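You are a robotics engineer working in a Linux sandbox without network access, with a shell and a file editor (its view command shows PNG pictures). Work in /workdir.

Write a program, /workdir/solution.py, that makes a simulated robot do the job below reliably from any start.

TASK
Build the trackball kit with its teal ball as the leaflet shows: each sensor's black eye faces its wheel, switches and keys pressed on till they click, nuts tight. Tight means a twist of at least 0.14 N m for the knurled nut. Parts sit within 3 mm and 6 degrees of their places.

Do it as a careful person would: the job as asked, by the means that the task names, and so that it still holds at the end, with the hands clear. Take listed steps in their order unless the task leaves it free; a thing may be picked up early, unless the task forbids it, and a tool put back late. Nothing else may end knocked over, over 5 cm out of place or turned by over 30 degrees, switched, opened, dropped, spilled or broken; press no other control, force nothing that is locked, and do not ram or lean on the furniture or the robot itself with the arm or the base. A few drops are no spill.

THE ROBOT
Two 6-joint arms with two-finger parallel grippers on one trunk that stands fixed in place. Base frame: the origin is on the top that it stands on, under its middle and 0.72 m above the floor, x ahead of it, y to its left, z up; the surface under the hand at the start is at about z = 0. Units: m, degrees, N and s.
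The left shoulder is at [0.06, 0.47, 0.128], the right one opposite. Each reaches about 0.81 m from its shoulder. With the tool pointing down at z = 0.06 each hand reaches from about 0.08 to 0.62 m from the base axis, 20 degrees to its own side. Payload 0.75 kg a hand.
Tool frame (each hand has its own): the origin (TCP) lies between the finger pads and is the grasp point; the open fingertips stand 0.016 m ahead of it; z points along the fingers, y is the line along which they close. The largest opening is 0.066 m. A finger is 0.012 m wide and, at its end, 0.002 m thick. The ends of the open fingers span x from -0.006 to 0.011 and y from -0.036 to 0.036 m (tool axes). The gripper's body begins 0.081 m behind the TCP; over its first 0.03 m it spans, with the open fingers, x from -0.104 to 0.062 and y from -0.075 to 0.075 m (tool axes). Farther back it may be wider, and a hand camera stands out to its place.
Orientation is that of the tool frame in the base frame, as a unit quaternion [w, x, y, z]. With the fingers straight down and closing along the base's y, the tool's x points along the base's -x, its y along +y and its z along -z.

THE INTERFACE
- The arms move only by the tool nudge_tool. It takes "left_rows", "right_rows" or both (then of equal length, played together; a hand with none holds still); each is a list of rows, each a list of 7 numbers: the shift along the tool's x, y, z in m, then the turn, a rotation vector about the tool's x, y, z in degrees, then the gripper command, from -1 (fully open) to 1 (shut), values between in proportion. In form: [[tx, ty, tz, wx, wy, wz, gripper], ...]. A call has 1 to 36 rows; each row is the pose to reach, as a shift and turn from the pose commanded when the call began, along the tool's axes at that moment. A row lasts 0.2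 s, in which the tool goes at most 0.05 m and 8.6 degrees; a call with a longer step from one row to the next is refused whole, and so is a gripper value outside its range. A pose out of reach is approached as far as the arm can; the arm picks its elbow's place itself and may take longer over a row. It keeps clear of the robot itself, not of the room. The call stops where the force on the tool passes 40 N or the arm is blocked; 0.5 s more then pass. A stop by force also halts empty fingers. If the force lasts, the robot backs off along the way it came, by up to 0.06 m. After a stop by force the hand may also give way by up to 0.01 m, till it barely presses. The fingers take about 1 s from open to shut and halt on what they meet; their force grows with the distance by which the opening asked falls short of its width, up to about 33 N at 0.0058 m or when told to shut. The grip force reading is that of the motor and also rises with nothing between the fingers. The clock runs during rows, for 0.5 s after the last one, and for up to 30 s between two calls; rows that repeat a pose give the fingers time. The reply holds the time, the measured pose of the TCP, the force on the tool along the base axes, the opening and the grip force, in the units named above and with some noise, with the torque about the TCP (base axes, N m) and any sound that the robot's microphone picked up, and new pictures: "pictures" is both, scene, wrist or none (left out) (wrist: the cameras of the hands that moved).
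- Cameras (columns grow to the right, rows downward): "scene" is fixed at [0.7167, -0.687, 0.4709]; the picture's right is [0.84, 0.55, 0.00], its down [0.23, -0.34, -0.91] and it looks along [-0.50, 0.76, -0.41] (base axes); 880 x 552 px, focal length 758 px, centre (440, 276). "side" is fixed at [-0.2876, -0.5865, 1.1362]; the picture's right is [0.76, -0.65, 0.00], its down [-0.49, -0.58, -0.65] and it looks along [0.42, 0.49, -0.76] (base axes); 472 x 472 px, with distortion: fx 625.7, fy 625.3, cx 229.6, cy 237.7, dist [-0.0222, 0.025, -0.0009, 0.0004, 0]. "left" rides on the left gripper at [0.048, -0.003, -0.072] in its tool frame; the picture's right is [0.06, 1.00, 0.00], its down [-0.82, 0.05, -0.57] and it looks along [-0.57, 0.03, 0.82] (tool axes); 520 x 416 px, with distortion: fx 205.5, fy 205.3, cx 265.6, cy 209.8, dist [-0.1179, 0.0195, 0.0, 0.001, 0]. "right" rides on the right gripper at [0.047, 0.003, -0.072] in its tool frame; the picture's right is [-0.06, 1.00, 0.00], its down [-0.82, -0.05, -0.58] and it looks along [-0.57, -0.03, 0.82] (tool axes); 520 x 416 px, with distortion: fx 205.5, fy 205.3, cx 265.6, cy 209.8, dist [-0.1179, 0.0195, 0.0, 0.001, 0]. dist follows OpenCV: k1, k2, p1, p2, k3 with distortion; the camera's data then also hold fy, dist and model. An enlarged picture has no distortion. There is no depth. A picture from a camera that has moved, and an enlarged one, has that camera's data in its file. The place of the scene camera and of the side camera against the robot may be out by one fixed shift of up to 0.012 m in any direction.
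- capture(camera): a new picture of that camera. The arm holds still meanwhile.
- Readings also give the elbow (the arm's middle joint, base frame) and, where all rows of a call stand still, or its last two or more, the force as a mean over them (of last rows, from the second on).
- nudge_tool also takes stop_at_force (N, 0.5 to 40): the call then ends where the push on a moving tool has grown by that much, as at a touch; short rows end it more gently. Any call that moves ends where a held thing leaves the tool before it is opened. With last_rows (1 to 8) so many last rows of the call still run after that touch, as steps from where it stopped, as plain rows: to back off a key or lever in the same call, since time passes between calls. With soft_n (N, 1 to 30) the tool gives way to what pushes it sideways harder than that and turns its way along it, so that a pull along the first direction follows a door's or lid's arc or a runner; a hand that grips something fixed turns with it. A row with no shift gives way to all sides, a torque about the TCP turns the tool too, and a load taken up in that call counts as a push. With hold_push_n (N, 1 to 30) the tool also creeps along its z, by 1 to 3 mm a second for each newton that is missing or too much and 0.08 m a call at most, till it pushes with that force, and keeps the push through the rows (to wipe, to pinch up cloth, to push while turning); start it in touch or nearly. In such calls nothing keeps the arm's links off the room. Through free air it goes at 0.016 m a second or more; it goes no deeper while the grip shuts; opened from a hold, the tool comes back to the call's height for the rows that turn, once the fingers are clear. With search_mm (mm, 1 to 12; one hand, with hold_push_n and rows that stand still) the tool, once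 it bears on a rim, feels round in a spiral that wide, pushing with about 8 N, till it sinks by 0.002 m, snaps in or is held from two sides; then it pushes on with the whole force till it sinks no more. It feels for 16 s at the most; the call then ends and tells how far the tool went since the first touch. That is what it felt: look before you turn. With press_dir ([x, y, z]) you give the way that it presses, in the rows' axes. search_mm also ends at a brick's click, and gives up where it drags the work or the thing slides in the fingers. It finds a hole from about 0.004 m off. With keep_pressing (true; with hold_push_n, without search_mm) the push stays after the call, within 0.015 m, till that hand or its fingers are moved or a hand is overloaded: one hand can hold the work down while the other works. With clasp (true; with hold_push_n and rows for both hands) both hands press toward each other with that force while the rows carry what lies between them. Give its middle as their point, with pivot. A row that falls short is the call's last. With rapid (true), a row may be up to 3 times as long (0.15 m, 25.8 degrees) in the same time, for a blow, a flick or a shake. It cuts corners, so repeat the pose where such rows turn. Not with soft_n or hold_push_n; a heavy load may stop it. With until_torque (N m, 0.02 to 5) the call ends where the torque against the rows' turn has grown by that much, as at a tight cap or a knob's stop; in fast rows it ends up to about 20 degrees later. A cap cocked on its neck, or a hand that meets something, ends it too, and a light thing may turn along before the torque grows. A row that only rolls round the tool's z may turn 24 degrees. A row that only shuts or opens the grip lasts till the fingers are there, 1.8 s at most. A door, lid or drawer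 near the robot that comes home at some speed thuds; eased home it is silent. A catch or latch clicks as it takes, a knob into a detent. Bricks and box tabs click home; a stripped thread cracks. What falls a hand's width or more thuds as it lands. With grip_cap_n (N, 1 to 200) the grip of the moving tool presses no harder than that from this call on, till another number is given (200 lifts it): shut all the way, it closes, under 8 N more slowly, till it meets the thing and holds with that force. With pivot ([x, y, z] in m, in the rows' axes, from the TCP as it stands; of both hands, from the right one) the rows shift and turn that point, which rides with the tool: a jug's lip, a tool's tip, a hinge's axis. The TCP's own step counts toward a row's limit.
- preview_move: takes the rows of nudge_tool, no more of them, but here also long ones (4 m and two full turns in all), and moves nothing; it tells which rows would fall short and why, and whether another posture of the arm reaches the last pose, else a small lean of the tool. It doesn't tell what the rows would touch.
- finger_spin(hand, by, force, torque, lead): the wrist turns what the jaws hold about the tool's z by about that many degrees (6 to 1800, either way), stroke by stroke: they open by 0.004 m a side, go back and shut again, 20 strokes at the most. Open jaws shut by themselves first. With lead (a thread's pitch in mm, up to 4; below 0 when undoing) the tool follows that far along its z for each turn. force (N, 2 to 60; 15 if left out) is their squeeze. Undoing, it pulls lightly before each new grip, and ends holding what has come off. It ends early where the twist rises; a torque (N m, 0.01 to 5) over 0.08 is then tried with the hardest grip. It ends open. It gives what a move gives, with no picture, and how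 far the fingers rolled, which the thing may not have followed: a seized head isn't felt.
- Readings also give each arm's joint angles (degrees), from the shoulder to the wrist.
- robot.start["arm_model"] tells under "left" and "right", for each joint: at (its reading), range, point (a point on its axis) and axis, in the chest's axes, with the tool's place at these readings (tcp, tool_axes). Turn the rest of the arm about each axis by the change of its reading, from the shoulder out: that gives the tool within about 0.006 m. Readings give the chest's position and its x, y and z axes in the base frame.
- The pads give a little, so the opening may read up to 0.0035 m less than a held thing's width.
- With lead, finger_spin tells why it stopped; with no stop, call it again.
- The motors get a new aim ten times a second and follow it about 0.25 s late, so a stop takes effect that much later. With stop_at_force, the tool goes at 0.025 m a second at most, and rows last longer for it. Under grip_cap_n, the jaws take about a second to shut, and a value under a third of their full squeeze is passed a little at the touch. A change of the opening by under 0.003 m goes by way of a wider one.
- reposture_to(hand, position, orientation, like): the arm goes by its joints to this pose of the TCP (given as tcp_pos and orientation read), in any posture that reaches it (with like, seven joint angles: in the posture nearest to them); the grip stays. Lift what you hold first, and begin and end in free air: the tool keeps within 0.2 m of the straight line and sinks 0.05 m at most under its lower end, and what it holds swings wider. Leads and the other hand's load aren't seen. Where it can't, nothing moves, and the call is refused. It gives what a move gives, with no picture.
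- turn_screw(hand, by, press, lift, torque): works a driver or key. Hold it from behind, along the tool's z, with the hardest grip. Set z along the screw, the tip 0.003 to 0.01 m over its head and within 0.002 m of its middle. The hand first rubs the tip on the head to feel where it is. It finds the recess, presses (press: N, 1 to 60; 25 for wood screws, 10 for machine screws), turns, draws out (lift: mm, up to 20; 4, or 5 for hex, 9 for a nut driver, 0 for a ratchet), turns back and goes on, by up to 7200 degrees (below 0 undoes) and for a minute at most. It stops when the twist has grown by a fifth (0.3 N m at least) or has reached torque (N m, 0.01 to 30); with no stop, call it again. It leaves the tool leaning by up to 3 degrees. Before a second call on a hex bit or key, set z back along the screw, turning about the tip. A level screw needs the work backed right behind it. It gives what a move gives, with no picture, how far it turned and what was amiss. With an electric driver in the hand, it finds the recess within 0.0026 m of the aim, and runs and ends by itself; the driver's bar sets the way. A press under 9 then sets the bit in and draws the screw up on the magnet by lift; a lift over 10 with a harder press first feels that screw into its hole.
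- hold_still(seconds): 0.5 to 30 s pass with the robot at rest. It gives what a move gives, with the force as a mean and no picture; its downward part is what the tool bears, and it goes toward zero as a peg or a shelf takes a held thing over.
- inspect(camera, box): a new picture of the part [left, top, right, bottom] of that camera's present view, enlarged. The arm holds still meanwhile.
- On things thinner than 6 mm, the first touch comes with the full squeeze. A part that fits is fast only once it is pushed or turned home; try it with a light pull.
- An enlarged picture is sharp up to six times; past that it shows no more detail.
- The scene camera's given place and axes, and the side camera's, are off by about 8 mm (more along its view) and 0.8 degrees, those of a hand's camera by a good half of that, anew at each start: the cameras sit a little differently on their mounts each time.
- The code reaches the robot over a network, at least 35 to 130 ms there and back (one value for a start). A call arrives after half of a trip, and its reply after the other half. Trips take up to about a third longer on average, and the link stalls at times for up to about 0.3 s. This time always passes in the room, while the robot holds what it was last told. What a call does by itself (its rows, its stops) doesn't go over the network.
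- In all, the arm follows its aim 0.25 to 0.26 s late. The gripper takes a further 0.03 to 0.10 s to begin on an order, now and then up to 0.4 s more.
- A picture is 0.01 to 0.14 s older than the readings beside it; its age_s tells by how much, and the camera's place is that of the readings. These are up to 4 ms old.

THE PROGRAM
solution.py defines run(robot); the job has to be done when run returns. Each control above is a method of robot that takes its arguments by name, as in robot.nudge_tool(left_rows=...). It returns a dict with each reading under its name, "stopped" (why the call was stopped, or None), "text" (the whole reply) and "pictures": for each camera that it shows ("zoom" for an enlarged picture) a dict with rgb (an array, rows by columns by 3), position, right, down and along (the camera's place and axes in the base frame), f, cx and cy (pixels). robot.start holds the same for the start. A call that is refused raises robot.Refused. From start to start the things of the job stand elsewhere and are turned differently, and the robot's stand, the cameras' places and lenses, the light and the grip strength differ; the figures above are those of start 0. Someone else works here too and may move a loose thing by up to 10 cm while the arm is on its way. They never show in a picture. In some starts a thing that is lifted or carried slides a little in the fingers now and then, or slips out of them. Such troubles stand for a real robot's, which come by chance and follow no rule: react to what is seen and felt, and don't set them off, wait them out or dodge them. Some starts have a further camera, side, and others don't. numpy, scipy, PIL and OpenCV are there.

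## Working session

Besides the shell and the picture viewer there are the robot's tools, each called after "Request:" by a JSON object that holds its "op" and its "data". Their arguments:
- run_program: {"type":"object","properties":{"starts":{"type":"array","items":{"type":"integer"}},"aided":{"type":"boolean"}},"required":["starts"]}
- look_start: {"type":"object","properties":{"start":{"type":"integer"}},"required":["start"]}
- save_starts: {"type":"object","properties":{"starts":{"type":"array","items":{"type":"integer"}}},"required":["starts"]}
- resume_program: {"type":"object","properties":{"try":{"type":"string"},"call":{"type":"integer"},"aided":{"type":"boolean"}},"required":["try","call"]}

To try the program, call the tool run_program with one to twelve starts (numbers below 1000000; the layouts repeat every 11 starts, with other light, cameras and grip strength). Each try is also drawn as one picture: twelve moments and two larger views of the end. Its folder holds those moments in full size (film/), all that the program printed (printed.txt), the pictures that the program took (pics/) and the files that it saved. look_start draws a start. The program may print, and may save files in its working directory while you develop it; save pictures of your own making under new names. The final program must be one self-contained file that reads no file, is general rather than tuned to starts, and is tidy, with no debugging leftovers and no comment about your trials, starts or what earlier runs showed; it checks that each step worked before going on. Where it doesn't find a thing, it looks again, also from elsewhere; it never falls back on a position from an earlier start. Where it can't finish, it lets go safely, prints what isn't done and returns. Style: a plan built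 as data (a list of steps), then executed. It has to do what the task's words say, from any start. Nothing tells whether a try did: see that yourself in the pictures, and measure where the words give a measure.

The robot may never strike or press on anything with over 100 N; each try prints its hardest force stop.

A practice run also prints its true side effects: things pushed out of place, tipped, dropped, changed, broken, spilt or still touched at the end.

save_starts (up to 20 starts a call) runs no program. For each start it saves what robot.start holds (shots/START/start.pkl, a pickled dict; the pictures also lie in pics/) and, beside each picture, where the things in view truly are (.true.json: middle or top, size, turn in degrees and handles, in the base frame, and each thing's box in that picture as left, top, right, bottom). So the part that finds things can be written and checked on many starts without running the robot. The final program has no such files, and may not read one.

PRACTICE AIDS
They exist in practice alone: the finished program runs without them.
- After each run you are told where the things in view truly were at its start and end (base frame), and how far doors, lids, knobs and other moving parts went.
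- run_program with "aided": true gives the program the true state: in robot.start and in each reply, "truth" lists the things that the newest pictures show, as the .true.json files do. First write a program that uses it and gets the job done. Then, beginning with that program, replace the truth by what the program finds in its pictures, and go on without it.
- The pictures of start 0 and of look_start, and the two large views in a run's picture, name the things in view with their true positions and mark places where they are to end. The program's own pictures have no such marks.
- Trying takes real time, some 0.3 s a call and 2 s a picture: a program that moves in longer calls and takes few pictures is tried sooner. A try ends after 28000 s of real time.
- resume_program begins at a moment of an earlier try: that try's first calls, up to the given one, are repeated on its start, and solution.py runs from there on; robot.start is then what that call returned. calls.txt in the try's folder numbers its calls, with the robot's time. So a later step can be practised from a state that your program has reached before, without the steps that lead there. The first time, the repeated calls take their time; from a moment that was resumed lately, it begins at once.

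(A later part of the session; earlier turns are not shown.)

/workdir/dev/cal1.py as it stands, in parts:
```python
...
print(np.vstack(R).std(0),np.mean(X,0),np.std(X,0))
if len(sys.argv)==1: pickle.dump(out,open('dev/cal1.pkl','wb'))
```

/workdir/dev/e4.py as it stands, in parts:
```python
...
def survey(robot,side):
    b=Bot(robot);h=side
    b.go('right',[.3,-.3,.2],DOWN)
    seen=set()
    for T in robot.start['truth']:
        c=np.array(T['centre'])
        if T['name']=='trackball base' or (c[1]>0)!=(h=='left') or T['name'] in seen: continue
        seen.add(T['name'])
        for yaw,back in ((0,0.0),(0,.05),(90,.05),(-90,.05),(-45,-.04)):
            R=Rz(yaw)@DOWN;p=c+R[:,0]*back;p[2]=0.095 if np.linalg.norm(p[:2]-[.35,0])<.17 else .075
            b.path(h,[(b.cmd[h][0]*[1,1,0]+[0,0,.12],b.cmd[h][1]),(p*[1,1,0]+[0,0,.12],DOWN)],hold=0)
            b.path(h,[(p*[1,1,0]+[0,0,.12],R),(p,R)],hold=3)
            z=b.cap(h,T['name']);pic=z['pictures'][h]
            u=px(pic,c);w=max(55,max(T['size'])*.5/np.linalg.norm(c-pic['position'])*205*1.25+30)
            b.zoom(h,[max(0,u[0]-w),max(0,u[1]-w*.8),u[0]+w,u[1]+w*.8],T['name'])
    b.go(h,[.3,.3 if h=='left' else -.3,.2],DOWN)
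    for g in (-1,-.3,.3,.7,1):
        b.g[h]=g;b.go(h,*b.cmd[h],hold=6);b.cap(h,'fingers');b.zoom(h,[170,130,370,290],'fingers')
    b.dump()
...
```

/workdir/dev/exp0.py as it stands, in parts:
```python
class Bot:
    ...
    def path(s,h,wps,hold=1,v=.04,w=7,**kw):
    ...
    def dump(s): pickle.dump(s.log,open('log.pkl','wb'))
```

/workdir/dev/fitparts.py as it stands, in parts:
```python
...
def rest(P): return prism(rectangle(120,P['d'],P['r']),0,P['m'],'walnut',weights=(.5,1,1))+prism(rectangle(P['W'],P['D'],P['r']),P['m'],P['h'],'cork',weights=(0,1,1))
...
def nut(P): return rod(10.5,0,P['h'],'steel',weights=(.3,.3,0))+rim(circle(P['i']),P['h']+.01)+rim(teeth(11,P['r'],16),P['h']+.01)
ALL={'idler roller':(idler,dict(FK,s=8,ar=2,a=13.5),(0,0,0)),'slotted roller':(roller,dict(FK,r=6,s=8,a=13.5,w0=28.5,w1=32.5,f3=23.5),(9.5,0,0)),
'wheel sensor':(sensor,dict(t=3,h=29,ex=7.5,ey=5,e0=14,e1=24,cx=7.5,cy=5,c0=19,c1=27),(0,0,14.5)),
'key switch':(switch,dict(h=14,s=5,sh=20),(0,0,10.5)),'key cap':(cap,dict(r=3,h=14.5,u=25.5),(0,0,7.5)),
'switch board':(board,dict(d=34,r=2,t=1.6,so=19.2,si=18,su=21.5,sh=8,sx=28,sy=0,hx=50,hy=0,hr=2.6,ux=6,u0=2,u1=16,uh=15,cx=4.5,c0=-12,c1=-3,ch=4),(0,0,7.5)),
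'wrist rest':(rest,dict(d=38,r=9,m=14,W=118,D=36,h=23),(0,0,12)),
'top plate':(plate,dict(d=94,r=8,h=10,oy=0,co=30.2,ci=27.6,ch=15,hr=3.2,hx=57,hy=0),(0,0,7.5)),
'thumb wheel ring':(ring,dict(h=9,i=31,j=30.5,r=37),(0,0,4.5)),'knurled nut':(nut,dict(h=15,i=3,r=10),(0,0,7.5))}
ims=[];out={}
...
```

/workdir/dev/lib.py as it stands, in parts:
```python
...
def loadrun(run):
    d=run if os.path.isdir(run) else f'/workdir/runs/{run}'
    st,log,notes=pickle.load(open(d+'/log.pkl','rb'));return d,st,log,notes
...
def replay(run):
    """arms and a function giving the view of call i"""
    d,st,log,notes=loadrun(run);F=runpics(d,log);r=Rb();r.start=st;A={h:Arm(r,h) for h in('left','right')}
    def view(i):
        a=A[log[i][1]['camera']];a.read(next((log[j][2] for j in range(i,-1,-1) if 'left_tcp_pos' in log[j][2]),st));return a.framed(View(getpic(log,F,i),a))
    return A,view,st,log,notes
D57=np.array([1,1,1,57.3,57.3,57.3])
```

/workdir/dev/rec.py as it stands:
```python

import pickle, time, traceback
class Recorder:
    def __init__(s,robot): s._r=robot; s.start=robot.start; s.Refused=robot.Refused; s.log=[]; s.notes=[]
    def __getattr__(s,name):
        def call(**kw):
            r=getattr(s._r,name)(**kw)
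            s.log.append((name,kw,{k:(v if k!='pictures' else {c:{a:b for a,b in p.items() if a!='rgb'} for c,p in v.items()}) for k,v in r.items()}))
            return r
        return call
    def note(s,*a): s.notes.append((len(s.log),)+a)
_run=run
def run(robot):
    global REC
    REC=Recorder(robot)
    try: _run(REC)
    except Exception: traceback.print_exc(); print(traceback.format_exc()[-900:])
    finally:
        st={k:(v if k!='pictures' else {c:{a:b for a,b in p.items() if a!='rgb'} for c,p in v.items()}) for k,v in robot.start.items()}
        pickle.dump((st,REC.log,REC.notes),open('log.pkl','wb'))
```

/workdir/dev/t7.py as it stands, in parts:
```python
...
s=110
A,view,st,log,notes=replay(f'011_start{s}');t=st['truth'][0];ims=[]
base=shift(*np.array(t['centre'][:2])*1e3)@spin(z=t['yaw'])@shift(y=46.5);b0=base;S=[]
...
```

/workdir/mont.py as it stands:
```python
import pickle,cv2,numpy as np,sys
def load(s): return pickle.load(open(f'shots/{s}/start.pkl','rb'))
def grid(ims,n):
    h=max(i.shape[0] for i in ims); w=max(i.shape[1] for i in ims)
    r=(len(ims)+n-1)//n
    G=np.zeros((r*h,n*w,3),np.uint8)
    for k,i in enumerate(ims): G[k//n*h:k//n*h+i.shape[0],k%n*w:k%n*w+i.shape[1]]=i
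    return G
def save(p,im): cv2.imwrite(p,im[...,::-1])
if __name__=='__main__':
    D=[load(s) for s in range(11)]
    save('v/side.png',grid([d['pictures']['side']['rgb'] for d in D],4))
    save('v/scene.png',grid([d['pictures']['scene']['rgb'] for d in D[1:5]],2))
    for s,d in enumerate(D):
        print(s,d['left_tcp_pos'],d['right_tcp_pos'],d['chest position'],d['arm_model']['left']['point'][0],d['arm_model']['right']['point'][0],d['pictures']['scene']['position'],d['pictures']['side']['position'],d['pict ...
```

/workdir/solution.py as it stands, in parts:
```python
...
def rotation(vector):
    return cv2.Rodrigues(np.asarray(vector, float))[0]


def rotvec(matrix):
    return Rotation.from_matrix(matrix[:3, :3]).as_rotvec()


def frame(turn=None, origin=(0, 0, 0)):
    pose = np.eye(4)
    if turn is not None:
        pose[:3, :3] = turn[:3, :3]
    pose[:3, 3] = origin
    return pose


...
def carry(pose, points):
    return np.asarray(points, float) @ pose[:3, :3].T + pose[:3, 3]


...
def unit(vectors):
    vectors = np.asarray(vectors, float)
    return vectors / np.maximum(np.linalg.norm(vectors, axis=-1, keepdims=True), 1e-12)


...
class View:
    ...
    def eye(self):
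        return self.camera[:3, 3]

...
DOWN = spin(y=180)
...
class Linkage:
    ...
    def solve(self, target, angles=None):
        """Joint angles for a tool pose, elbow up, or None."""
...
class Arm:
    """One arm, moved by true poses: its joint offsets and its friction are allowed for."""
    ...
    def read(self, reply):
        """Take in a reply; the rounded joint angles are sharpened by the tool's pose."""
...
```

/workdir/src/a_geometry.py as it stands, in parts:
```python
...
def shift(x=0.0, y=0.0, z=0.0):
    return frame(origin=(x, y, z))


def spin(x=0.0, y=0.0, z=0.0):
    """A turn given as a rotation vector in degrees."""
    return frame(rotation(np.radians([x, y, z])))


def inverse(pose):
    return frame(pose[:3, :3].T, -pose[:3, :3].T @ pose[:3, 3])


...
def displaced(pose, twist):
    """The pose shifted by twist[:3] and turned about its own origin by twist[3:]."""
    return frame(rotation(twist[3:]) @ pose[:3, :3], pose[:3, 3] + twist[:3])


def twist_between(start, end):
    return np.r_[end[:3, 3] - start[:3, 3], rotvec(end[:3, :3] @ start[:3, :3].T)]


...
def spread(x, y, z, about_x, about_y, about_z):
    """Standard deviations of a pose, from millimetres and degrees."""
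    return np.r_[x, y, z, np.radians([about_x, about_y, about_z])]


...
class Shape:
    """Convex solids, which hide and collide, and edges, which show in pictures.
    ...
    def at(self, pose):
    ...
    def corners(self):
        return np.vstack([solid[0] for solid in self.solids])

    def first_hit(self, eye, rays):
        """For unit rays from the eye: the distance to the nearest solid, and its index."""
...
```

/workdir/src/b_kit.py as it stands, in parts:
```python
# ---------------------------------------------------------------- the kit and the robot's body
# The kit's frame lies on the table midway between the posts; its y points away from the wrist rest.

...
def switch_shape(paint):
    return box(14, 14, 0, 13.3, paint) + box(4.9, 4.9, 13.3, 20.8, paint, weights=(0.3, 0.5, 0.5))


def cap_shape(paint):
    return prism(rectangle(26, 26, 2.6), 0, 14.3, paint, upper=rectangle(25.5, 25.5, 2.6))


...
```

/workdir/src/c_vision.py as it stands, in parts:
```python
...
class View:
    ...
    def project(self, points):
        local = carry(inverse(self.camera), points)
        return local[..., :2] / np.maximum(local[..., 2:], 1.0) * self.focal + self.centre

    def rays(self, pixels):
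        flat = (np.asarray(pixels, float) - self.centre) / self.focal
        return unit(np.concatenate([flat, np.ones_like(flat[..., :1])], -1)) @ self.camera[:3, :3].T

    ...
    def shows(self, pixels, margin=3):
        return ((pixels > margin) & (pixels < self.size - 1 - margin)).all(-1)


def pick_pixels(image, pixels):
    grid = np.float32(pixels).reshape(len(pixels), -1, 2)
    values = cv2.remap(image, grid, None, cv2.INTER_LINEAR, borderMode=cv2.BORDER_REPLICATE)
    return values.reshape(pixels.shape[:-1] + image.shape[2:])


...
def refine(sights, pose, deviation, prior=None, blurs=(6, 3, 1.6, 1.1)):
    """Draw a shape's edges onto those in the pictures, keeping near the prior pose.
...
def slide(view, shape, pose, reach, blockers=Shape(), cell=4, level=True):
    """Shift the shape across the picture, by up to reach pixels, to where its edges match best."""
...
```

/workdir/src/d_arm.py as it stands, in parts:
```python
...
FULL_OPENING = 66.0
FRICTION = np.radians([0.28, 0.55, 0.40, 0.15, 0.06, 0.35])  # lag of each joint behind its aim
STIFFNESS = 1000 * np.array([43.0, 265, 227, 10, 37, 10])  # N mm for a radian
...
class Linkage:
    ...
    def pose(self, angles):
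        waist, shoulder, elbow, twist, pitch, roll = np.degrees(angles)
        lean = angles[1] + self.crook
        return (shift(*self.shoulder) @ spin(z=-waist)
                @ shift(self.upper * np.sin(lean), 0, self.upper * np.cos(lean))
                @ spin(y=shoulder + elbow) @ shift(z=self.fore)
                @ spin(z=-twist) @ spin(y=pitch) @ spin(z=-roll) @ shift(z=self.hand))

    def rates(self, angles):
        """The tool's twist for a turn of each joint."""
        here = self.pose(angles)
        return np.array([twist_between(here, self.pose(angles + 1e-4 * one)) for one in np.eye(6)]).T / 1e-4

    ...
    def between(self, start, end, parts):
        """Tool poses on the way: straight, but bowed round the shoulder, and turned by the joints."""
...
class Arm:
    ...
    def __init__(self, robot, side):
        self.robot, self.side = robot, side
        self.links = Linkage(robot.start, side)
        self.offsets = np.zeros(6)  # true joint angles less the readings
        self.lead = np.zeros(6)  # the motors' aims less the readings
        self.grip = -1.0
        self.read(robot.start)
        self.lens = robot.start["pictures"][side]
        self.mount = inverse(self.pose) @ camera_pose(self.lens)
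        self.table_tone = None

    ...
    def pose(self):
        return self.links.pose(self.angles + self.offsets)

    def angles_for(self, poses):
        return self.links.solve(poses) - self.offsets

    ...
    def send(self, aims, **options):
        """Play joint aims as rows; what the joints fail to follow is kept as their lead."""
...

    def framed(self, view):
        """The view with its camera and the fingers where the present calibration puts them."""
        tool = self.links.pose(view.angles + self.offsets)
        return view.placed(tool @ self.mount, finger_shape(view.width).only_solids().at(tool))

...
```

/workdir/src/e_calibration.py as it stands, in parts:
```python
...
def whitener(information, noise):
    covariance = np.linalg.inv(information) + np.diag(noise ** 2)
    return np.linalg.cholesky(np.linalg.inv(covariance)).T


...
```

```bash
cd /workdir && cat > dev/col.py <<'EOF'
from lib import *
C=pickle.load(open('dev/cal1.pkl','rb'));import collections
K={'trackball base':(BASE,(0,-46.5,35.5)),'slotted roller':(ROLLER,(9.3,0,0)),'idler roller':(IDLER,(0,0,0)),'wheel sensor':(SENSOR,(0,0,14.5)),'top plate':(PLATE,(0,0,7.5)),'thumb wheel ring':(RING,(0,0,4.5)),'resin ball':(BALL,(0,0,0)),'switch board':(BOARD,(0,0,7.3)),'wrist rest':(REST,(0,0,12)),'knurled nut':(NUT,(0,0,7.5)),'key switch':(switch_shape('sw'),(0,0,10.5)),'key cap':(cap_shape('red'),(0,0,7.5))}
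T=collections.defaultdict(list);rng=np.random.default_rng(0);Q=collections.defaultdict(list)
for s in range(100,111):
    A,view,st,log,notes=replay(f'011_start{s}')
    for h,a in A.items():
        a.offsets,a.mount=C[s][1][h];V=[view(x[0]-1) for x in notes if x[1]=='survey' and x[2]==h]
        med=np.array([np.median(v.tones[:330:4,::4].reshape(-1,3),0) for v in V]);tt=np.median(np.array([v.tones[:330:4,::4] for v in V]).reshape(-1,3),0)
        if h=='left': print(tt,med[:,0])
        for v in V:
            T['all'].append(v.tones[:330:9,::9].reshape(-1,3)-tt)
            for t in st['truth']:
                S,mid=K[t['name']];P=shift(*np.array(t['centre'])*1e3)@spin(z=t['yaw'])@spin(x=t['tilt'] if 'sensor' in t['name'] else 0)@shift(*-np.array(mid))
                u=v.project(np.array(t['centre'])*1e3)
                if not v.shows(u,25) or u[1]>330: continue
                if S is not BALL:
                    f=refine([(v,S,Shape())],slide(v,S,P,16,cell=2)[1],spread(10,10,2,.5,.5,3),prior=P,blurs=(3,1.6,1.1));Q[t['name']].append([f.quality,*twist_between(P,f.pose)[:3]]);P=f.pose
                c=v.project(S.at(P).corners());px=rng.uniform(c.min(0),c.max(0),(600,2));px=px[v.shows(px)]
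                W=S.at(P)+v.fingers;w=np.array([W.first_hit(v.eye,v.rays(px+d))[1] for d in([2,0],[-2,0],[0,2],[0,-2])]);pn=np.array([x[3] for x in W.solids]+['none'])[w]
                ok=(pn==pn[0]).all(0);to=pick_pixels(v.tones,px)-tt
                for p in set(pn[0][ok])-{'none'}: T[p if 'nut' not in t['name'] or p=='finger' else 'nut'].append(to[ok&(pn[0]==p)])
T={k:np.vstack(v) for k,v in T.items()};pickle.dump(T,open('dev/tones.pkl','wb'))
ims=[]
for k,x in T.items():
    print(k,np.percentile(x,[5,50,95],axis=0).T.round(2).tolist().__repr__().replace('0000000000','')[:0],*[np.percentile(x[:,i],[5,50,95]).round(2) for i in range(3)])
im=np.full((600,1200,3),255,np.uint8)
cols=dict(all=(200,200,200),red=(255,0,0),sw=(200,200,0),green=(0,160,0),teal=(0,170,170),orange=(255,140,0),cork=(200,120,200),walnut=(100,50,0),brass=(150,150,0),nut=(0,0,255),blue=(120,170,255))
for k,c in cols.items():
    x=T[k][::max(1,len(T[k])//(6000 if k!='all' else 100000))]
    for o,j in((0,2),(600,0)): im[np.clip(300-x[:,j]*170,0,599).astype(int),o+np.clip(300+x[:,1]*170,0,599).astype(int)]=c
save('v/a.png',im)
for k,q in Q.items(): print(k,len(q),np.percentile(np.array(q)[:,0],[0,20,50]),np.mean(q,0)[1:],np.std(q,0)[1:])
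EOF
python dev/col.py
```

```text
[4.98 0.08 0.23] [5.04 5.01 4.93 5.03 4.92 4.96]
[4.96 0.1  0.23] [4.95 5.07 4.87 5.08 4.73 5.08]
[4.96 0.09 0.26] [4.89 5.07 4.9  5.05 4.8  5.02]
[4.98 0.08 0.24] [4.98 4.85 5.   5.1  4.85 5.  ]
[5.08 0.1  0.27] [5.08 5.12 5.04 5.09 4.98 5.13]
[4.81 0.14 0.3 ] [4.71 5.17 4.66 5.19 4.63 4.95]
[4.82 0.1  0.31] [4.73 4.94 4.68 5.02 4.57 5.  ]
[4.97 0.1  0.24] [4.95 5.09 4.9  5.04 4.92 5.01]
[4.82 0.08 0.24] [4.72 4.92 4.7  5.04 4.52 4.99]
[5.09 0.09 0.27] [5.12 5.09 5.13 5.08 4.99 5.05]
[4.97 0.11 0.24] [4.97 4.96 4.92 5.1  4.84 4.97]
all  [-0.59 -0.    0.28] [-0.15  0.    0.12] [-0.36 -0.    0.11]
orange  [-0.89  0.02  0.2 ] [0.27 0.35 0.48] [0.15 0.54 0.81]
steel  [-0.22  0.24  0.59] [-0.26 -0.08 -0.03] [-0.34 -0.25 -0.11]
red  [-0.72 -0.19  0.27] [0.38 0.87 1.06] [-0.06  0.3   0.45]
white  [-0.08  0.55  0.8 ] [-0.13 -0.09 -0.02] [-0.32 -0.25 -0.13]
green  [-1.05 -0.33 -0.08] [-0.94 -0.67 -0.26] [-0.24 -0.18  0.04]
black  [-0.96 -0.53 -0.08] [-0.72 -0.12 -0.03] [-0.41 -0.29 -0.13]
brass  [-1.32 -0.78  0.43] [-0.07  0.16  0.22] [-0.03  0.36  0.74]
walnut  [-0.75 -0.26  0.12] [-0.05  0.11  0.21] [-0.28 -0.02  0.13]
nut  [-0.32  0.03  0.6 ] [-0.12 -0.04  0.03] [-0.32 -0.15  0.03]
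sw  [-0.79 -0.03  0.27] [0.02 0.09 0.93] [0.05 0.7  1.14]
cork  [0.08 0.27 0.45] [0.1  0.12 0.14] [0.12 0.15 0.18]
finger  [-1.1  -0.96 -0.59] [-0.07 -0.02  0.01] [-0.22 -0.11 -0.04]
teal  [-0.6  -0.16  0.31] [-1.33 -0.92 -0.03] [-0.87 -0.63 -0.04]
blue  [-0.58  0.16  0.34] [-0.4  -0.36 -0.26] [-0.66 -0.6  -0.45]
slate  [-0.49 -0.24 -0.02] [-0.17 -0.15 -0.12] [-0.39 -0.37 -0.33]
thumb wheel ring 10 [0.6  0.6  0.69] [-2.95  0.76 -2.63] [3.3  2.57 1.35]
idler roller 10 [0.49 0.56 0.6 ] [-1.76  0.31 -1.3 ] [3.4  1.73 1.06]
wheel sensor 18 [0.53 0.58 0.63] [-1.85  0.61 -1.09] [4.24 2.41 0.89]
top plate 11 [0.75 0.78 0.85] [-1.65  1.36 -2.92] [3.47 2.42 0.79]
slotted roller 19 [0.51 0.6  0.63] [-1.71  0.32 -1.39] [3.4  1.81 0.94]
knurled nut 19 [0.34 0.37 0.4 ] [-1.11  0.5  -0.82] [3.07 2.4  0.3 ]
key switch 20 [0.58 0.65 0.69] [0.64 1.41 0.09] [3.92 2.15 1.45]
wrist rest 12 [0.7  0.74 0.79] [-0.27  0.89 -3.18] [4.79 2.07 2.04]
switch board 10 [0.75 0.78 0.79] [-0.31  0.64 -1.25] [4.02 2.07 1.  ]
key cap 10 [0.76 0.78 0.8 ] [ 0.17  1.75 -3.06] [3.47 2.33 1.5 ]
trackball base 3 [0.68 0.74 0.83] [ 0.26  0.78 -0.89] [6.29 0.84 0.48]
```

View /workdir/v/a.png

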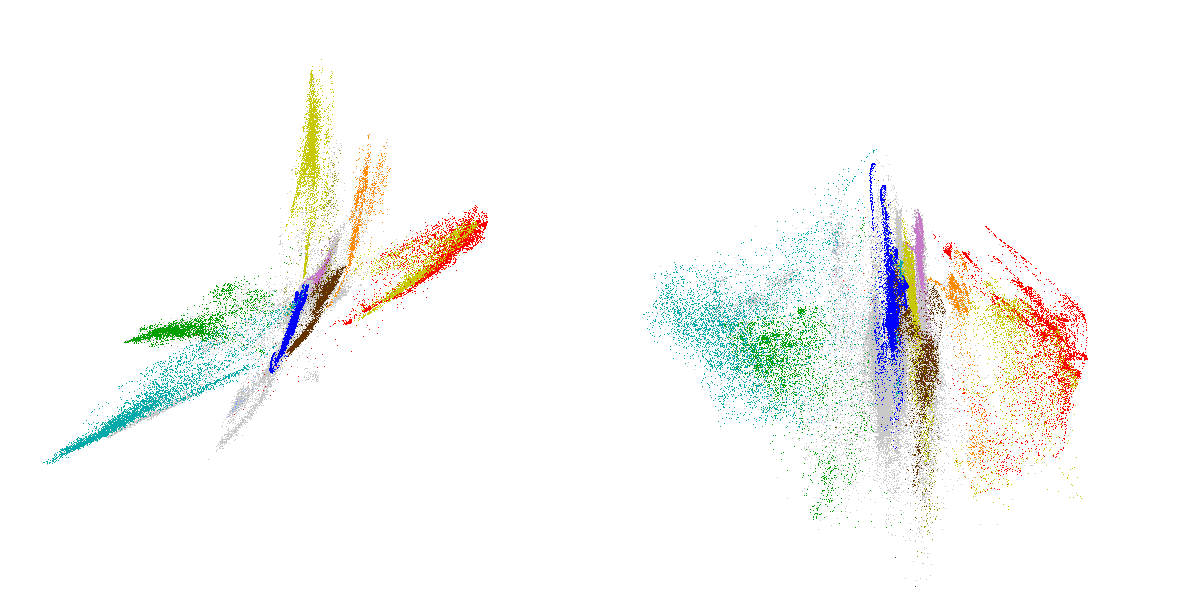

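```bash
cd /workdir && cat > dev/cal2.py <<'EOF'
from lib import *
from scipy.optimize import least_squares
C=pickle.load(open('dev/cal1.pkl','rb'))
K={'trackball base':(BASE,(0,-46.5,35.5)),'top plate':(PLATE,(0,0,7.5)),'thumb wheel ring':(RING,(0,0,4.5)),'switch board':(BOARD,(0,0,7.3)),'wrist rest':(REST,(0,0,12)),'key cap':(cap_shape('red'),(0,0,7.5)),'key switch':(switch_shape('sw'),(0,0,10.5))}
if not os.path.exists('dev/cal2.pkl'):
  out={}
  for s in range(100,111):
    A,view,st,log,notes=replay(f'011_start{s}')
    for h,a in A.items():
        a.offsets,a.mount=C[s][1][h];V=[view(x[0]-1) for x in notes if x[1] in('survey','base','leaflet') and x[2]==h];S=[]
        for v in V:
            for t in st['truth']:
                if t['name'] not in K: continue
                Sh,mid=K[t['name']];P=shift(*np.array(t['centre'])*1e3)@spin(z=t['yaw'])@shift(*-np.array(mid));P[2,3]=0
                u=v.project(np.array(t['centre'])*1e3)
                if not v.shows(u,15): continue
                f=refine([(v,Sh,Shape())],slide(v,Sh,P,16,cell=2)[1],spread(20,20,20,3,3,3),prior=P,blurs=(4,2.5,1.6,1.1,1.1))
                if f.quality>.55 and f.samples>60: S.append((v.angles,inverse(v.camera)@f.pose,P,f.information,t['name']))
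        out[s,h]=a.links,a.mount,a.offsets,S
  pickle.dump(out,open('dev/cal2.pkl','wb'))
out=pickle.load(open('dev/cal2.pkl','rb'))
for mode in ('plain','sag','stand','both'):
  X=[];cost=[]
  for (s,h),(L,M,o,S) in out.items():
    names=sorted({(x[4],round(x[2][0,3])) for x in S});W=[whitener(x[3]+1e-3*np.eye(6),SIGHTING_NOISE) for x in S]
    def res(p):
        r=[p[:6]/OFFSET_SPREAD,p[6:8]/(1 if mode in('sag','both') else 1e-3),p[8:11]/(5 if mode in('stand','both') else 1e-3),p[11:].reshape(-1,3)/[.3,.3,.005]]
        for (q,seen,P,I,n),w in zip(S,W):
            e=L.upper*np.sin(q[1]+L.crook);f=L.fore*np.sin(q[1]+q[2]);sag=np.radians([0,p[6]*(e+.6*f)/400,p[7]*f/300,0,0,0]);d=p[11:].reshape(-1,3)[names.index((n,round(P[0,3])))]
            r.append(w@twist_between(displaced(P,np.r_[d[:2],0,0,0,d[2]]),shift(*p[8:11])@L.pose(q+p[:6]+sag)@M@seen))
        return np.concatenate([np.ravel(x) for x in r])
    p=np.r_[o,np.zeros(5+3*len(names))]
    for it in range(3):
        e=res(p);J=np.array([res(p+1e-5*u)-e for u in np.eye(len(p))]).T/1e-5;p=p-np.linalg.lstsq(J,e,rcond=None)[0]
    X.append(np.r_[np.degrees(p[:6]),p[6:11]]);cost.append((res(p)**2).sum())
  print(mode,np.median(cost).round(1),np.mean(X,0),np.std(X,0))
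EOF
time python dev/cal2.py
```

```text
plain 206.8 [-0.19  0.25 -0.38  0.    0.37 -0.64  0.   -0.   -0.   -0.    0.  ] [0.88 0.58 0.73 2.3  1.41 2.6  0.   0.   0.   0.   0.  ]
sag 180.3 [-0.18 -0.14  0.04  0.    0.22 -0.64  0.3  -0.2  -0.   -0.    0.  ] [0.88 1.12 0.58 2.3  1.58 2.62 0.47 0.58 0.   0.   0.  ]
stand 130.3 [ 0.01  0.39 -0.11  0.01 -0.05 -0.47  0.   -0.   -0.67 -0.33  2.42] [0.77 0.33 0.49 2.39 1.25 2.62 0.   0.   4.61 1.95 2.1 ]
both 128.6 [ 0.02 -0.16  0.05  0.02 -0.01 -0.47  0.34  0.   -0.31 -0.25  1.28] [0.77 0.56 0.36 2.39 1.27 2.62 0.4  0.23 4.72 2.27 2.67]
real	0m22.302s
user	0m22.312s
sys	0m0.130s
```

```bash
cd /workdir && cat > dev/e7.py <<'EOF'

def run(robot):
    A={h:Arm(robot,h) for h in('left','right')}
    cmd={h:a.pose for h,a in A.items()}
    def go(T,n,ease=False):
        kw={}
        for h,a in A.items():
            t=np.arange(1,n+1)/n
            if ease: t=(1-np.cos(np.pi*t))/2
            steps=inverse(cmd[h])@a.links.between(cmd[h],T[h],t)
            kw[h+'_rows']=[np.r_[s[:3,3]/1000,np.degrees(rotvec(s)),-1].tolist() for s in steps];cmd[h]=T[h]
        r=robot.nudge_tool(**kw)
        for a in A.values(): a.read(r)
    P=lambda z:{'left':shift(400,130,z)@spin(z=-45)@DOWN,'right':shift(400,-130,z)@spin(z=45)@DOWN}
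    go(P(170),20)
    for rep in range(2):
      for n,d,e in ((1,3,0),(4,3,0),(10,3,0),(6,3,1),(1,1,0),(3,6,0)):
        go(P(170),6)
        for k in range(1,12):
            T=P(165-d*k);go(T,n,e)
            robot.note('d',(n,d,e),rep,{h:np.r_[(inverse(T[h])@a.pose)[:3,3],np.degrees(a.angles-a.links.solve(T[h]))] for h,a in A.items()})
EOF
cat src/*.py dev/e7.py dev/rec.py > solution.py
cat > dev/t4.py <<'EOF'
from lib import *
for run in sys.argv[1:]:
  d,st,log,notes=loadrun(run)
  for h in('left','right'):
    for key in dict.fromkeys(x[2] for x in notes):
        E=np.array([x[4][h] for x in notes if x[2]==key]).reshape(2,11,9)[:,3:].reshape(-1,9)
        print(key,'mean',E.mean(0),'sd',E.std(0))
EOF
```

```text
(no output)
```

Request:
{"op": "run_program", "data": {"starts": [101,104], "aided": true}}

```text
start 101: the program ran to its end; ended at 223 s after 145 calls; force stops 0; side effects: none; picture: runs/013_start101/film.png
truly, at the start (base frame, m): trackball base middle [0.295, -0.009, 0.036], turned -93.0 degrees; slotted roller middle [0.237, 0.235, 0.032], turned -83.0 degrees; slotted roller middle [0.276, 0.24, 0.032], turned -83.0 degrees; idler roller middle [0.315, 0.255, 0.032], turned -83.0 degrees; wheel sensor middle [0.32, 0.342, 0.015], turned 125.0 degrees; wheel sensor middle [0.182, 0.286, 0.015], turned 93.0 degrees; top plate middle [0.417, 0.164, 0.008], turned -86.0 degrees; thumb wheel ring middle [0.417, 0.353, 0.005], turned 33.0 degrees; resin ball middle [0.268, -0.189, 0.026], turned -94.0 degrees; switch board middle [0.126, -0.032, 0.007], turned -60.0 degrees; wrist rest middle [0.348, -0.181, 0.012], turned -83.0 degrees; knurled nut middle [0.124, 0.14, 0.008], turned 26.0 degrees; knurled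 nut middle [0.113, 0.085, 0.008], turned -105.0 degrees; key switch middle [0.241, -0.123, 0.011], turned 108.0 degrees; key switch middle [0.316, -0.295, 0.011], turned 102.0 degrees; key cap middle [0.493, -0.267, 0.008], turned 46.0 degrees
truly, at the end (base frame, m): trackball base middle [0.295, -0.009, 0.036], turned -93.0 degrees; slotted roller middle [0.237, 0.235, 0.032], turned -83.0 degrees; slotted roller middle [0.276, 0.24, 0.032], turned -83.0 degrees; idler roller middle [0.315, 0.255, 0.032], turned -83.0 degrees; wheel sensor middle [0.32, 0.342, 0.015], turned 125.0 degrees; wheel sensor middle [0.182, 0.286, 0.015], turned 93.0 degrees; top plate middle [0.417, 0.164, 0.008], turned -86.0 degrees; thumb wheel ring middle [0.417, 0.353, 0.005], turned 33.0 degrees; resin ball middle [0.268, -0.189, 0.026], turned -94.0 degrees; switch board middle [0.126, -0.032, 0.007], turned -60.0 degrees; wrist rest middle [0.348, -0.181, 0.012], turned -83.0 degrees; knurled nut middle [0.124, 0.14, 0.008], turned 26.0 degrees; knurled nut middle [0.113, 0.085, 0.008], turned -105.0 degrees; key switch middle [0.241, -0.123, 0.011], turned 108.0 degrees; key switch middle [0.316, -0.295, 0.011], turned 102.0 degrees; key cap middle [0.493, -0.267, 0.008], turned 46.0 degrees

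start 104: the program ran to its end; ended at 216 s after 145 calls; force stops 0; side effects: none; picture: runs/013_start104/film.png
truly, at the start (base frame, m): trackball base middle [0.295, -0.015, 0.036], turned -90.0 degrees; slotted roller middle [0.244, 0.247, 0.032], turned -91.0 degrees; slotted roller middle [0.284, 0.246, 0.032], turned -91.0 degrees; idler roller middle [0.325, 0.255, 0.032], turned -91.0 degrees; wheel sensor middle [0.13, 0.267, 0.015], turned 73.0 degrees; wheel sensor middle [0.431, 0.013, 0.015], turned 171.0 degrees; top plate middle [0.473, 0.246, 0.008], turned -130.0 degrees; thumb wheel ring middle [0.284, 0.441, 0.005], turned 168.0 degrees; resin ball middle [0.1, -0.144, 0.026], turned -162.0 degrees; switch board middle [0.153, -0.219, 0.007], turned 7.0 degrees; wrist rest middle [0.404, -0.352, 0.012], turned 24.0 degrees; knurled nut middle [0.161, 0.26, 0.008], turned 34.0 degrees; knurled nut middle [0.231, 0.333, 0.008], turned -134.0 degrees; key switch middle [0.452, -0.069, 0.011], turned 55.0 degrees; key switch middle [0.248, 0.106, 0.011], turned 139.0 degrees; key cap middle [0.118, 0.102, 0.008], turned 105.0 degrees
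truly, at the end (base frame, m): trackball base middle [0.295, -0.015, 0.036], turned -90.0 degrees; slotted roller middle [0.244, 0.247, 0.032], turned -91.0 degrees; slotted roller middle [0.284, 0.246, 0.032], turned -91.0 degrees; idler roller middle [0.325, 0.255, 0.032], turned -91.0 degrees; wheel sensor middle [0.13, 0.267, 0.015], turned 73.0 degrees; wheel sensor middle [0.431, 0.013, 0.015], turned 171.0 degrees; top plate middle [0.473, 0.246, 0.008], turned -130.0 degrees; thumb wheel ring middle [0.284, 0.441, 0.005], turned 168.0 degrees; resin ball middle [0.1, -0.144, 0.026], turned -162.0 degrees; switch board middle [0.153, -0.219, 0.007], turned 7.0 degrees; wrist rest middle [0.404, -0.352, 0.012], turned 24.0 degrees; knurled nut middle [0.161, 0.26, 0.008], turned 34.0 degrees; knurled nut middle [0.231, 0.333, 0.008], turned -134.0 degrees; key switch middle [0.452, -0.069, 0.011], turned 55.0 degrees; key switch middle [0.248, 0.106, 0.011], turned 139.0 degrees; key cap middle [0.118, 0.102, 0.008], turned 105.0 degrees
```

```bash
cd /workdir && python dev/t4.py 013_start101 013_start104
```

```text
(1, 3, 0) mean [-1.12  1.56 -0.88 -0.13  0.14 -0.4  -0.13  0.15  0.18] sd [0.43 0.78 4.34 0.12 0.62 0.2  0.07 0.18 0.1 ]
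(4, 3, 0) mean [-1.37  1.12 -0.9  -0.07  0.17 -0.45 -0.15  0.14  0.17] sd [0.35 0.46 2.67 0.04 0.41 0.22 0.07 0.21 0.13]
(10, 3, 0) mean [-1.23  0.8  -1.31 -0.03  0.13 -0.45 -0.15  0.18  0.14] sd [0.34 0.17 1.64 0.02 0.28 0.2  0.07 0.18 0.09]
(6, 3, 1) mean [-1.35  0.67 -1.38 -0.02  0.13 -0.47 -0.15  0.16  0.08] sd [0.35 0.13 1.18 0.02 0.23 0.27 0.07 0.25 0.03]
(1, 1, 0) mean [-1.46  0.53  0.27 -0.    0.32 -0.47 -0.15  0.14  0.08] sd [0.27 0.09 0.86 0.02 0.13 0.21 0.06 0.22 0.03]
(3, 6, 0) mean [-1.35  0.77 -4.42 -0.03 -0.2  -0.54 -0.16  0.29  0.08] sd [0.33 0.11 1.24 0.03 0.15 0.2  0.07 0.17 0.04]
(1, 3, 0) mean [-1.05  1.06 -2.64 -0.11 -0.02 -0.48 -0.04  0.24 -0.18] sd [0.4  0.68 3.76 0.06 0.45 0.1  0.06 0.07 0.06]
(4, 3, 0) mean [-1.15  0.73 -2.15 -0.06  0.06 -0.51 -0.06  0.26 -0.13] sd [0.41 0.44 1.83 0.03 0.25 0.14 0.07 0.08 0.03]
(10, 3, 0) mean [-1.21  0.39 -2.59 -0.03  0.01 -0.52 -0.04  0.26 -0.1 ] sd [0.26 0.34 1.67 0.03 0.19 0.15 0.04 0.13 0.03]
(6, 3, 1) mean [-1.23  0.23 -2.79 -0.03 -0.   -0.54  0.    0.27 -0.11] sd [0.25 0.11 1.25 0.02 0.15 0.1  0.03 0.07 0.02]
(1, 1, 0) mean [-1.29  0.25 -1.19 -0.03  0.26 -0.65  0.01  0.37 -0.11] sd [0.3  0.1  0.64 0.02 0.06 0.09 0.04 0.08 0.02]
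(3, 6, 0) mean [-1.25  0.22 -5.28 -0.04 -0.37 -0.42  0.04  0.19 -0.13] sd [0.51 0.13 1.36 0.02 0.16 0.17 0.02 0.09 0.02]
(1, 3, 0) mean [-1.33  1.94  0.56 -0.11  0.54 -0.76 -0.3   0.53  0.31] sd [0.42 0.6  3.98 0.07 0.47 0.12 0.01 0.07 0.11]
(4, 3, 0) mean [-1.4   1.53  1.08 -0.06  0.62 -0.79 -0.3   0.55  0.28] sd [0.33 0.44 2.4  0.05 0.27 0.14 0.05 0.09 0.1 ]
(10, 3, 0) mean [-1.47  1.3   0.41 -0.04  0.58 -0.86 -0.28  0.62  0.22] sd [0.32 0.18 1.72 0.02 0.19 0.13 0.03 0.1  0.12]
(6, 3, 1) mean [-1.4   1.18  0.5  -0.02  0.54 -0.77 -0.3   0.53  0.18] sd [0.29 0.11 1.08 0.02 0.15 0.13 0.03 0.1  0.1 ]
(1, 1, 0) mean [-1.77  1.27  1.99 -0.02  0.81 -0.93 -0.31  0.62  0.15] sd [0.25 0.12 0.75 0.01 0.08 0.08 0.03 0.08 0.07]
(3, 6, 0) mean [-1.6   1.21 -2.55 -0.02  0.19 -0.81 -0.31  0.55  0.16] sd [0.37 0.11 1.13 0.02 0.17 0.13 0.03 0.08 0.07]
(1, 3, 0) mean [-0.76  1.03  0.6   0.    0.21 -0.22 -0.3   0.06  0.09] sd [0.32 0.59 1.71 0.07 0.18 0.13 0.03 0.07 0.1 ]
(4, 3, 0) mean [-0.82  0.69 -0.74  0.05  0.06 -0.24 -0.32  0.06  0.2 ] sd [0.31 0.31 1.63 0.05 0.16 0.14 0.05 0.09 0.08]
(10, 3, 0) mean [-0.7   0.5  -1.81  0.06 -0.08 -0.22 -0.3   0.05  0.2 ] sd [0.25 0.28 1.74 0.04 0.17 0.12 0.02 0.12 0.1 ]
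(6, 3, 1) mean [-0.77  0.44 -2.63  0.08 -0.15 -0.26 -0.31  0.08  0.19] sd [0.33 0.21 1.58 0.03 0.18 0.15 0.03 0.1  0.06]
(1, 1, 0) mean [-0.61  0.39 -0.3   0.07  0.1  -0.22 -0.29  0.07  0.2 ] sd [0.32 0.2  0.51 0.02 0.07 0.11 0.04 0.09 0.06]
(3, 6, 0) mean [-1.13  0.34 -5.76  0.08 -0.5  -0.3  -0.29  0.07  0.17] sd [0.32 0.14 0.99 0.02 0.11 0.09 0.02 0.08 0.05]
```

```bash
cd /workdir && python - <<'EOF'
s=open('/workdir/src/d_arm.py').read()
s=s.replace("FRICTION = np.radians([0.28, 0.55, 0.40, 0.15, 0.06, 0.35])","FRICTION = np.radians([0.28, 0.5, 0.38, 0.15, 0.1, 0.35])")
s=s.replace("        self.grip = -1.0\n","        self.friction = FRICTION.copy()\n        self.grip = -1.0\n")
s=s.replace('''    def framed(self, view):''','''    def drive(self, poses, rest=False, push=0.0, free=True):
        """Lead the tool through poses, a row apart, pressing down with push newtons.

        With rest the motors end unstrained, so that the arm does not creep on.
        In free air, what the joints miss corrects the estimate of their friction.
        """
        goals = self.angles_for(np.asarray(poses))
        sense = np.clip((goals - np.vstack([[self.angles] * 3, goals])[:-3]) / np.radians(0.07), -1, 1)
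        aims = goals + self.friction * sense
        if push:
            aims -= push * self.links.rates(self.angles)[2] / STIFFNESS
        if rest:
            aims = np.vstack([aims, aims[-1], goals[-1]])
        for first in range(0, len(aims), 36):
            self.send(aims[first:first + 36])
            if self.reply["stopped"]:
                return
        if free:
            miss = np.clip(goals[-1] - self.angles, -0.01, 0.01) * (np.abs(sense[-1]) == 1)
            self.friction = np.clip(self.friction + 0.2 * miss * sense[-1], 0.3 * FRICTION, FRICTION + 0.004)
            self.lead = self.lead - 0.35 * miss

    def move(self, *targets, pace=26.0):
        """Go through the target poses, easing in and out, and come to rest."""
        poses = []
        for start, end in itertools.pairwise((self.pose, *targets)):
            sample = self.links.between(start, end, np.linspace(0, 1, 9))
            steps = np.array([twist_between(a, b) for a, b in itertools.pairwise(sample)])
            travel, turning = (8 * np.linalg.norm(part, axis=1).max() for part in np.hsplit(steps, 2))
            parts = np.linspace(0, 1, int(max(travel / pace, np.degrees(turning) / 5.2)) + 3)[1:]
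            poses += list(self.links.between(start, end, parts - 0.07 * np.sin(2 * np.pi * parts)))
        self.drive(poses, rest=True)

    def steer(self, target, drop, point=None, **options):
        """Sink by drop, with the wrist alone keeping a point of the tool over its place in target."""
        here = self.pose
        target = shift(z=here[2, 3] - drop - target[2, 3]) @ target
        pivot = carry(target, [0, 0, FINGERTIP] if point is None else point)
        planned, present = (carry(pose, [0, 0, -self.links.hand]) for pose in (target, here))
        swing = frame(rotation(np.cross(unit(planned - pivot), unit(present - [0, 0, drop] - pivot))))
        self.drive([shift(*pivot) @ swing @ shift(*-pivot) @ target], **options)
        return here[2, 3] - self.pose[2, 3]

    def lower(self, target, point=None):
        """Come straight down onto a pose in free air, in ever shorter steps."""
        for _ in range(16):
            height = self.pose[2, 3] - target[2, 3]
            if height < 0.7:
                break
            self.steer(target, min(height, max(2.5, 0.45 * height), 10), point)

    def relax(self):
        self.send([self.angles])

    def set_opening(self, width, **options):
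        self.grip = 1 - 2 * np.clip(width / FULL_OPENING, 0, 1)
        self.send([self.angles + self.lead], **options)

    def framed(self, view):''')
open('/workdir/src/d_arm.py','w').write(s)
EOF
cat > dev/e8.py <<'EOF'

def run(robot):
    A={h:Arm(robot,h) for h in('left','right')};rng=np.random.default_rng(0)
    for h,sg in (('left',1),('right',-1)): A[h].move(shift(300,sg*400,200)@DOWN)
    for h,sg in (('left',1),('right',-1)):
        a=A[h];st=a.steer
        def steer(T,*p,**k):
            r=st(T,*p,**k);robot.note('s',h,i,carry(a.pose,[0,0,16])-carry(T,[0,0,16]),np.degrees(twist_between(T,a.pose)[3:]),np.degrees(a.friction),p[0],r);return r
        a.steer=steer
        for i in range(7):
            T=shift(rng.uniform(220,360),sg*rng.uniform(0,60) if i%2 else sg*rng.uniform(100,300),105)@spin(z=-sg*rng.uniform(0,120))@DOWN
            a.move(shift(z=50)@T,shift(z=20)@T);robot.note('m',h,i,twist_between(shift(z=20)@T,a.pose))
            a.lower(T);a.relax();robot.note('e',h,i,carry(a.pose,[0,0,16])-carry(T,[0,0,16]))
            a.set_opening(20+20*(i%2));robot.note('g',h,i,carry(a.pose,[0,0,16])-carry(T,[0,0,16]))
        a.move(shift(300,sg*400,200)@DOWN)
EOF
cat src/*.py dev/e8.py dev/rec.py > solution.py
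cat > dev/t4.py <<'EOF'
from lib import *
rms=lambda x:np.sqrt(np.mean(np.square(x),0))
for run in sys.argv[1:]:
  d,st,log,notes=loadrun(run)
  for h in('left','right'):
    g=lambda k:[x for x in notes if x[1]==k and x[2]==h]
    s=[x for x in g('s') if x[3][2]<6]
    print('move',rms([x[4]*D57 for x in [(0,)+y for y in g('m')]] if 0 else [x[4]*D57 for x in g('m')]) if 0 else rms([x[4] for x in g('m')])[:3]) if 0 else None
EOF
cat > dev/t4.py <<'EOF'
from lib import *
rms=lambda x:np.sqrt(np.mean(np.square(x),0))
for run in sys.argv[1:]:
  d,st,log,notes=loadrun(run)
  for h in('left','right'):
    g=lambda k:[x[3:] for x in notes if x[1]==k and x[2]==h]
    s=[x for x in g('s') if x[1][2]<6]
    print('move',rms([x[1] for x in g('m')])[:3],'steps',len(g('s')),rms([x[1][:2] for x in s]),rms([x[2] for x in s]),'end',rms([x[1] for x in g('e')]),'grip',rms([x[1] for x in g('g')]),s[-1][3])
for x in g('s')[-16:]: print(x[0],x[1],x[2],round(x[4],1),round(x[5],1))
EOF
```

```text
(no output)
```

Request:
{"op": "run_program", "data": {"starts": [101,104], "aided": true}}

```text
start 101: the program ran to its end; ended at 153 s after 107 calls; force stops 0; side effects: none; picture: runs/014_start101/film.png
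truly, at the start (base frame, m): trackball base middle [0.295, -0.009, 0.036], turned -93.0 degrees; slotted roller middle [0.237, 0.235, 0.032], turned -83.0 degrees; slotted roller middle [0.276, 0.24, 0.032], turned -83.0 degrees; idler roller middle [0.315, 0.255, 0.032], turned -83.0 degrees; wheel sensor middle [0.32, 0.342, 0.015], turned 125.0 degrees; wheel sensor middle [0.182, 0.286, 0.015], turned 93.0 degrees; top plate middle [0.417, 0.164, 0.008], turned -86.0 degrees; thumb wheel ring middle [0.417, 0.353, 0.005], turned 33.0 degrees; resin ball middle [0.268, -0.189, 0.026], turned -94.0 degrees; switch board middle [0.126, -0.032, 0.007], turned -60.0 degrees; wrist rest middle [0.348, -0.181, 0.012], turned -83.0 degrees; knurled nut middle [0.124, 0.14, 0.008], turned 26.0 degrees; knurled nut middle [0.113, 0.085, 0.008], turned -105.0 degrees; key switch middle [0.241, -0.123, 0.011], turned 108.0 degrees; key switch middle [0.316, -0.295, 0.011], turned 102.0 degrees; key cap middle [0.493, -0.267, 0.008], turned 46.0 degrees
truly, at the end (base frame, m): trackball base middle [0.295, -0.009, 0.036], turned -93.0 degrees; slotted roller middle [0.237, 0.235, 0.032], turned -83.0 degrees; slotted roller middle [0.276, 0.24, 0.032], turned -83.0 degrees; idler roller middle [0.315, 0.255, 0.032], turned -83.0 degrees; wheel sensor middle [0.32, 0.342, 0.015], turned 125.0 degrees; wheel sensor middle [0.182, 0.286, 0.015], turned 93.0 degrees; top plate middle [0.417, 0.164, 0.008], turned -86.0 degrees; thumb wheel ring middle [0.417, 0.353, 0.005], turned 33.0 degrees; resin ball middle [0.268, -0.189, 0.026], turned -94.0 degrees; switch board middle [0.126, -0.032, 0.007], turned -60.0 degrees; wrist rest middle [0.348, -0.181, 0.012], turned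 -83.0 degrees; knurled nut middle [0.124, 0.14, 0.008], turned 26.0 degrees; knurled nut middle [0.113, 0.085, 0.008], turned -105.0 degrees; key switch middle [0.241, -0.123, 0.011], turned 108.0 degrees; key switch middle [0.316, -0.295, 0.011], turned 102.0 degrees; key cap middle [0.493, -0.267, 0.008], turned 46.0 degrees

start 104: the program ran to its end; ended at 149 s after 108 calls; force stops 0; side effects: none; picture: runs/014_start104/film.png
truly, at the start (base frame, m): trackball base middle [0.295, -0.015, 0.036], turned -90.0 degrees; slotted roller middle [0.244, 0.247, 0.032], turned -91.0 degrees; slotted roller middle [0.284, 0.246, 0.032], turned -91.0 degrees; idler roller middle [0.325, 0.255, 0.032], turned -91.0 degrees; wheel sensor middle [0.13, 0.267, 0.015], turned 73.0 degrees; wheel sensor middle [0.431, 0.013, 0.015], turned 171.0 degrees; top plate middle [0.473, 0.246, 0.008], turned -130.0 degrees; thumb wheel ring middle [0.284, 0.441, 0.005], turned 168.0 degrees; resin ball middle [0.1, -0.144, 0.026], turned -162.0 degrees; switch board middle [0.153, -0.219, 0.007], turned 7.0 degrees; wrist rest middle [0.404, -0.352, 0.012], turned 24.0 degrees; knurled nut middle [0.161, 0.26, 0.008], turned 34.0 degrees; knurled nut middle [0.231, 0.333, 0.008], turned -134.0 degrees; key switch middle [0.452, -0.069, 0.011], turned 55.0 degrees; key switch middle [0.248, 0.106, 0.011], turned 139.0 degrees; key cap middle [0.118, 0.102, 0.008], turned 105.0 degrees
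truly, at the end (base frame, m): trackball base middle [0.295, -0.015, 0.036], turned -90.0 degrees; slotted roller middle [0.244, 0.247, 0.032], turned -91.0 degrees; slotted roller middle [0.284, 0.246, 0.032], turned -91.0 degrees; idler roller middle [0.325, 0.255, 0.032], turned -91.0 degrees; wheel sensor middle [0.13, 0.267, 0.015], turned 73.0 degrees; wheel sensor middle [0.431, 0.013, 0.015], turned 171.0 degrees; top plate middle [0.473, 0.246, 0.008], turned -130.0 degrees; thumb wheel ring middle [0.284, 0.441, 0.005], turned 168.0 degrees; resin ball middle [0.1, -0.144, 0.026], turned -162.0 degrees; switch board middle [0.153, -0.219, 0.007], turned 7.0 degrees; wrist rest middle [0.404, -0.352, 0.012], turned 24.0 degrees; knurled nut middle [0.161, 0.26, 0.008], turned 34.0 degrees; knurled nut middle [0.231, 0.333, 0.008], turned -134.0 degrees; key switch middle [0.452, -0.069, 0.011], turned 55.0 degrees; key switch middle [0.248, 0.106, 0.011], turned 139.0 degrees; key cap middle [0.118, 0.102, 0.008], turned 105.0 degrees
```

```bash
cd /workdir && python dev/t4.py 014_start101 014_start104
```

```text
move [1.01 0.92 0.95] steps 31 [0.38 0.42] [0.32 0.36 0.19] end [0.61 0.78 0.72] grip [0.68 0.86 0.8 ] [0.32 0.37 0.41 0.17 0.14 0.37]
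move [1.13 0.98 1.06] steps 30 [0.64 0.45] [0.54 0.26 0.11] end [0.62 0.73 0.97] grip [0.88 0.96 0.93] [0.21 0.37 0.4  0.31 0.1  0.38]
move [0.9  1.   1.34] steps 31 [0.58 0.59] [0.51 0.34 0.18] end [0.77 0.72 0.89] grip [0.82 0.64 0.85] [0.26 0.28 0.48 0.32 0.23 0.33]
move [1.87 1.12 1.21] steps 31 [0.47 0.63] [0.48 0.52 0.17] end [0.4  0.74 0.62] grip [0.41 0.77 0.66] [0.17 0.39 0.36 0.26 0.04 0.3 ]
3 [-0.33 -0.63  5.3 ] [-0.24  0.89 -0.34] 5.2 6.2
3 [ 0.02 -1.37  1.6 ] [-0.73  1.05  0.  ] 2.5 3.7
3 [ 0.47 -0.26  0.4 ] [-0.36  0.88  0.  ] 1.6 1.2
4 [-0.68  0.48 10.6 ] [ 0.4   0.25 -0.14] 9.3 10.0
4 [ 0.61 -0.19  5.8 ] [ 0.15 -0.07  0.33] 4.8 4.8
4 [-0.42  0.    2.8 ] [0.47 0.04 0.22] 2.6 3.0
4 [0.08 0.9  0.5 ] [0.47 0.04 0.22] 2.5 2.3
5 [ 0.66 -0.59 10.5 ] [0.16 0.44 0.18] 8.9 9.3
5 [-0.09 -0.19  6.  ] [0.13 0.6  0.18] 4.7 4.5
5 [ 0.21 -0.79  3.  ] [ 0.13  0.6  -0.32] 2.7 3.0
5 [ 0.21 -0.29 -1.2 ] [0.13 0.6  0.09] 2.5 4.2
6 [-0.04  0.86 12.3 ] [ 0.54  0.19 -0.09] 9.4 8.6
6 [ 1.28 -0.5   6.5 ] [ 0.33 -0.25  0.02] 5.5 5.8
6 [-0.36  0.22  3.5 ] [ 0.39  0.26 -0.09] 2.9 3.0
6 [-0.22  0.3   0.8 ] [0.69 0.12 0.02] 2.5 2.7
6 [-0.02  0.3   0.4 ] [0.69 0.12 0.02] 0.8 0.4
```

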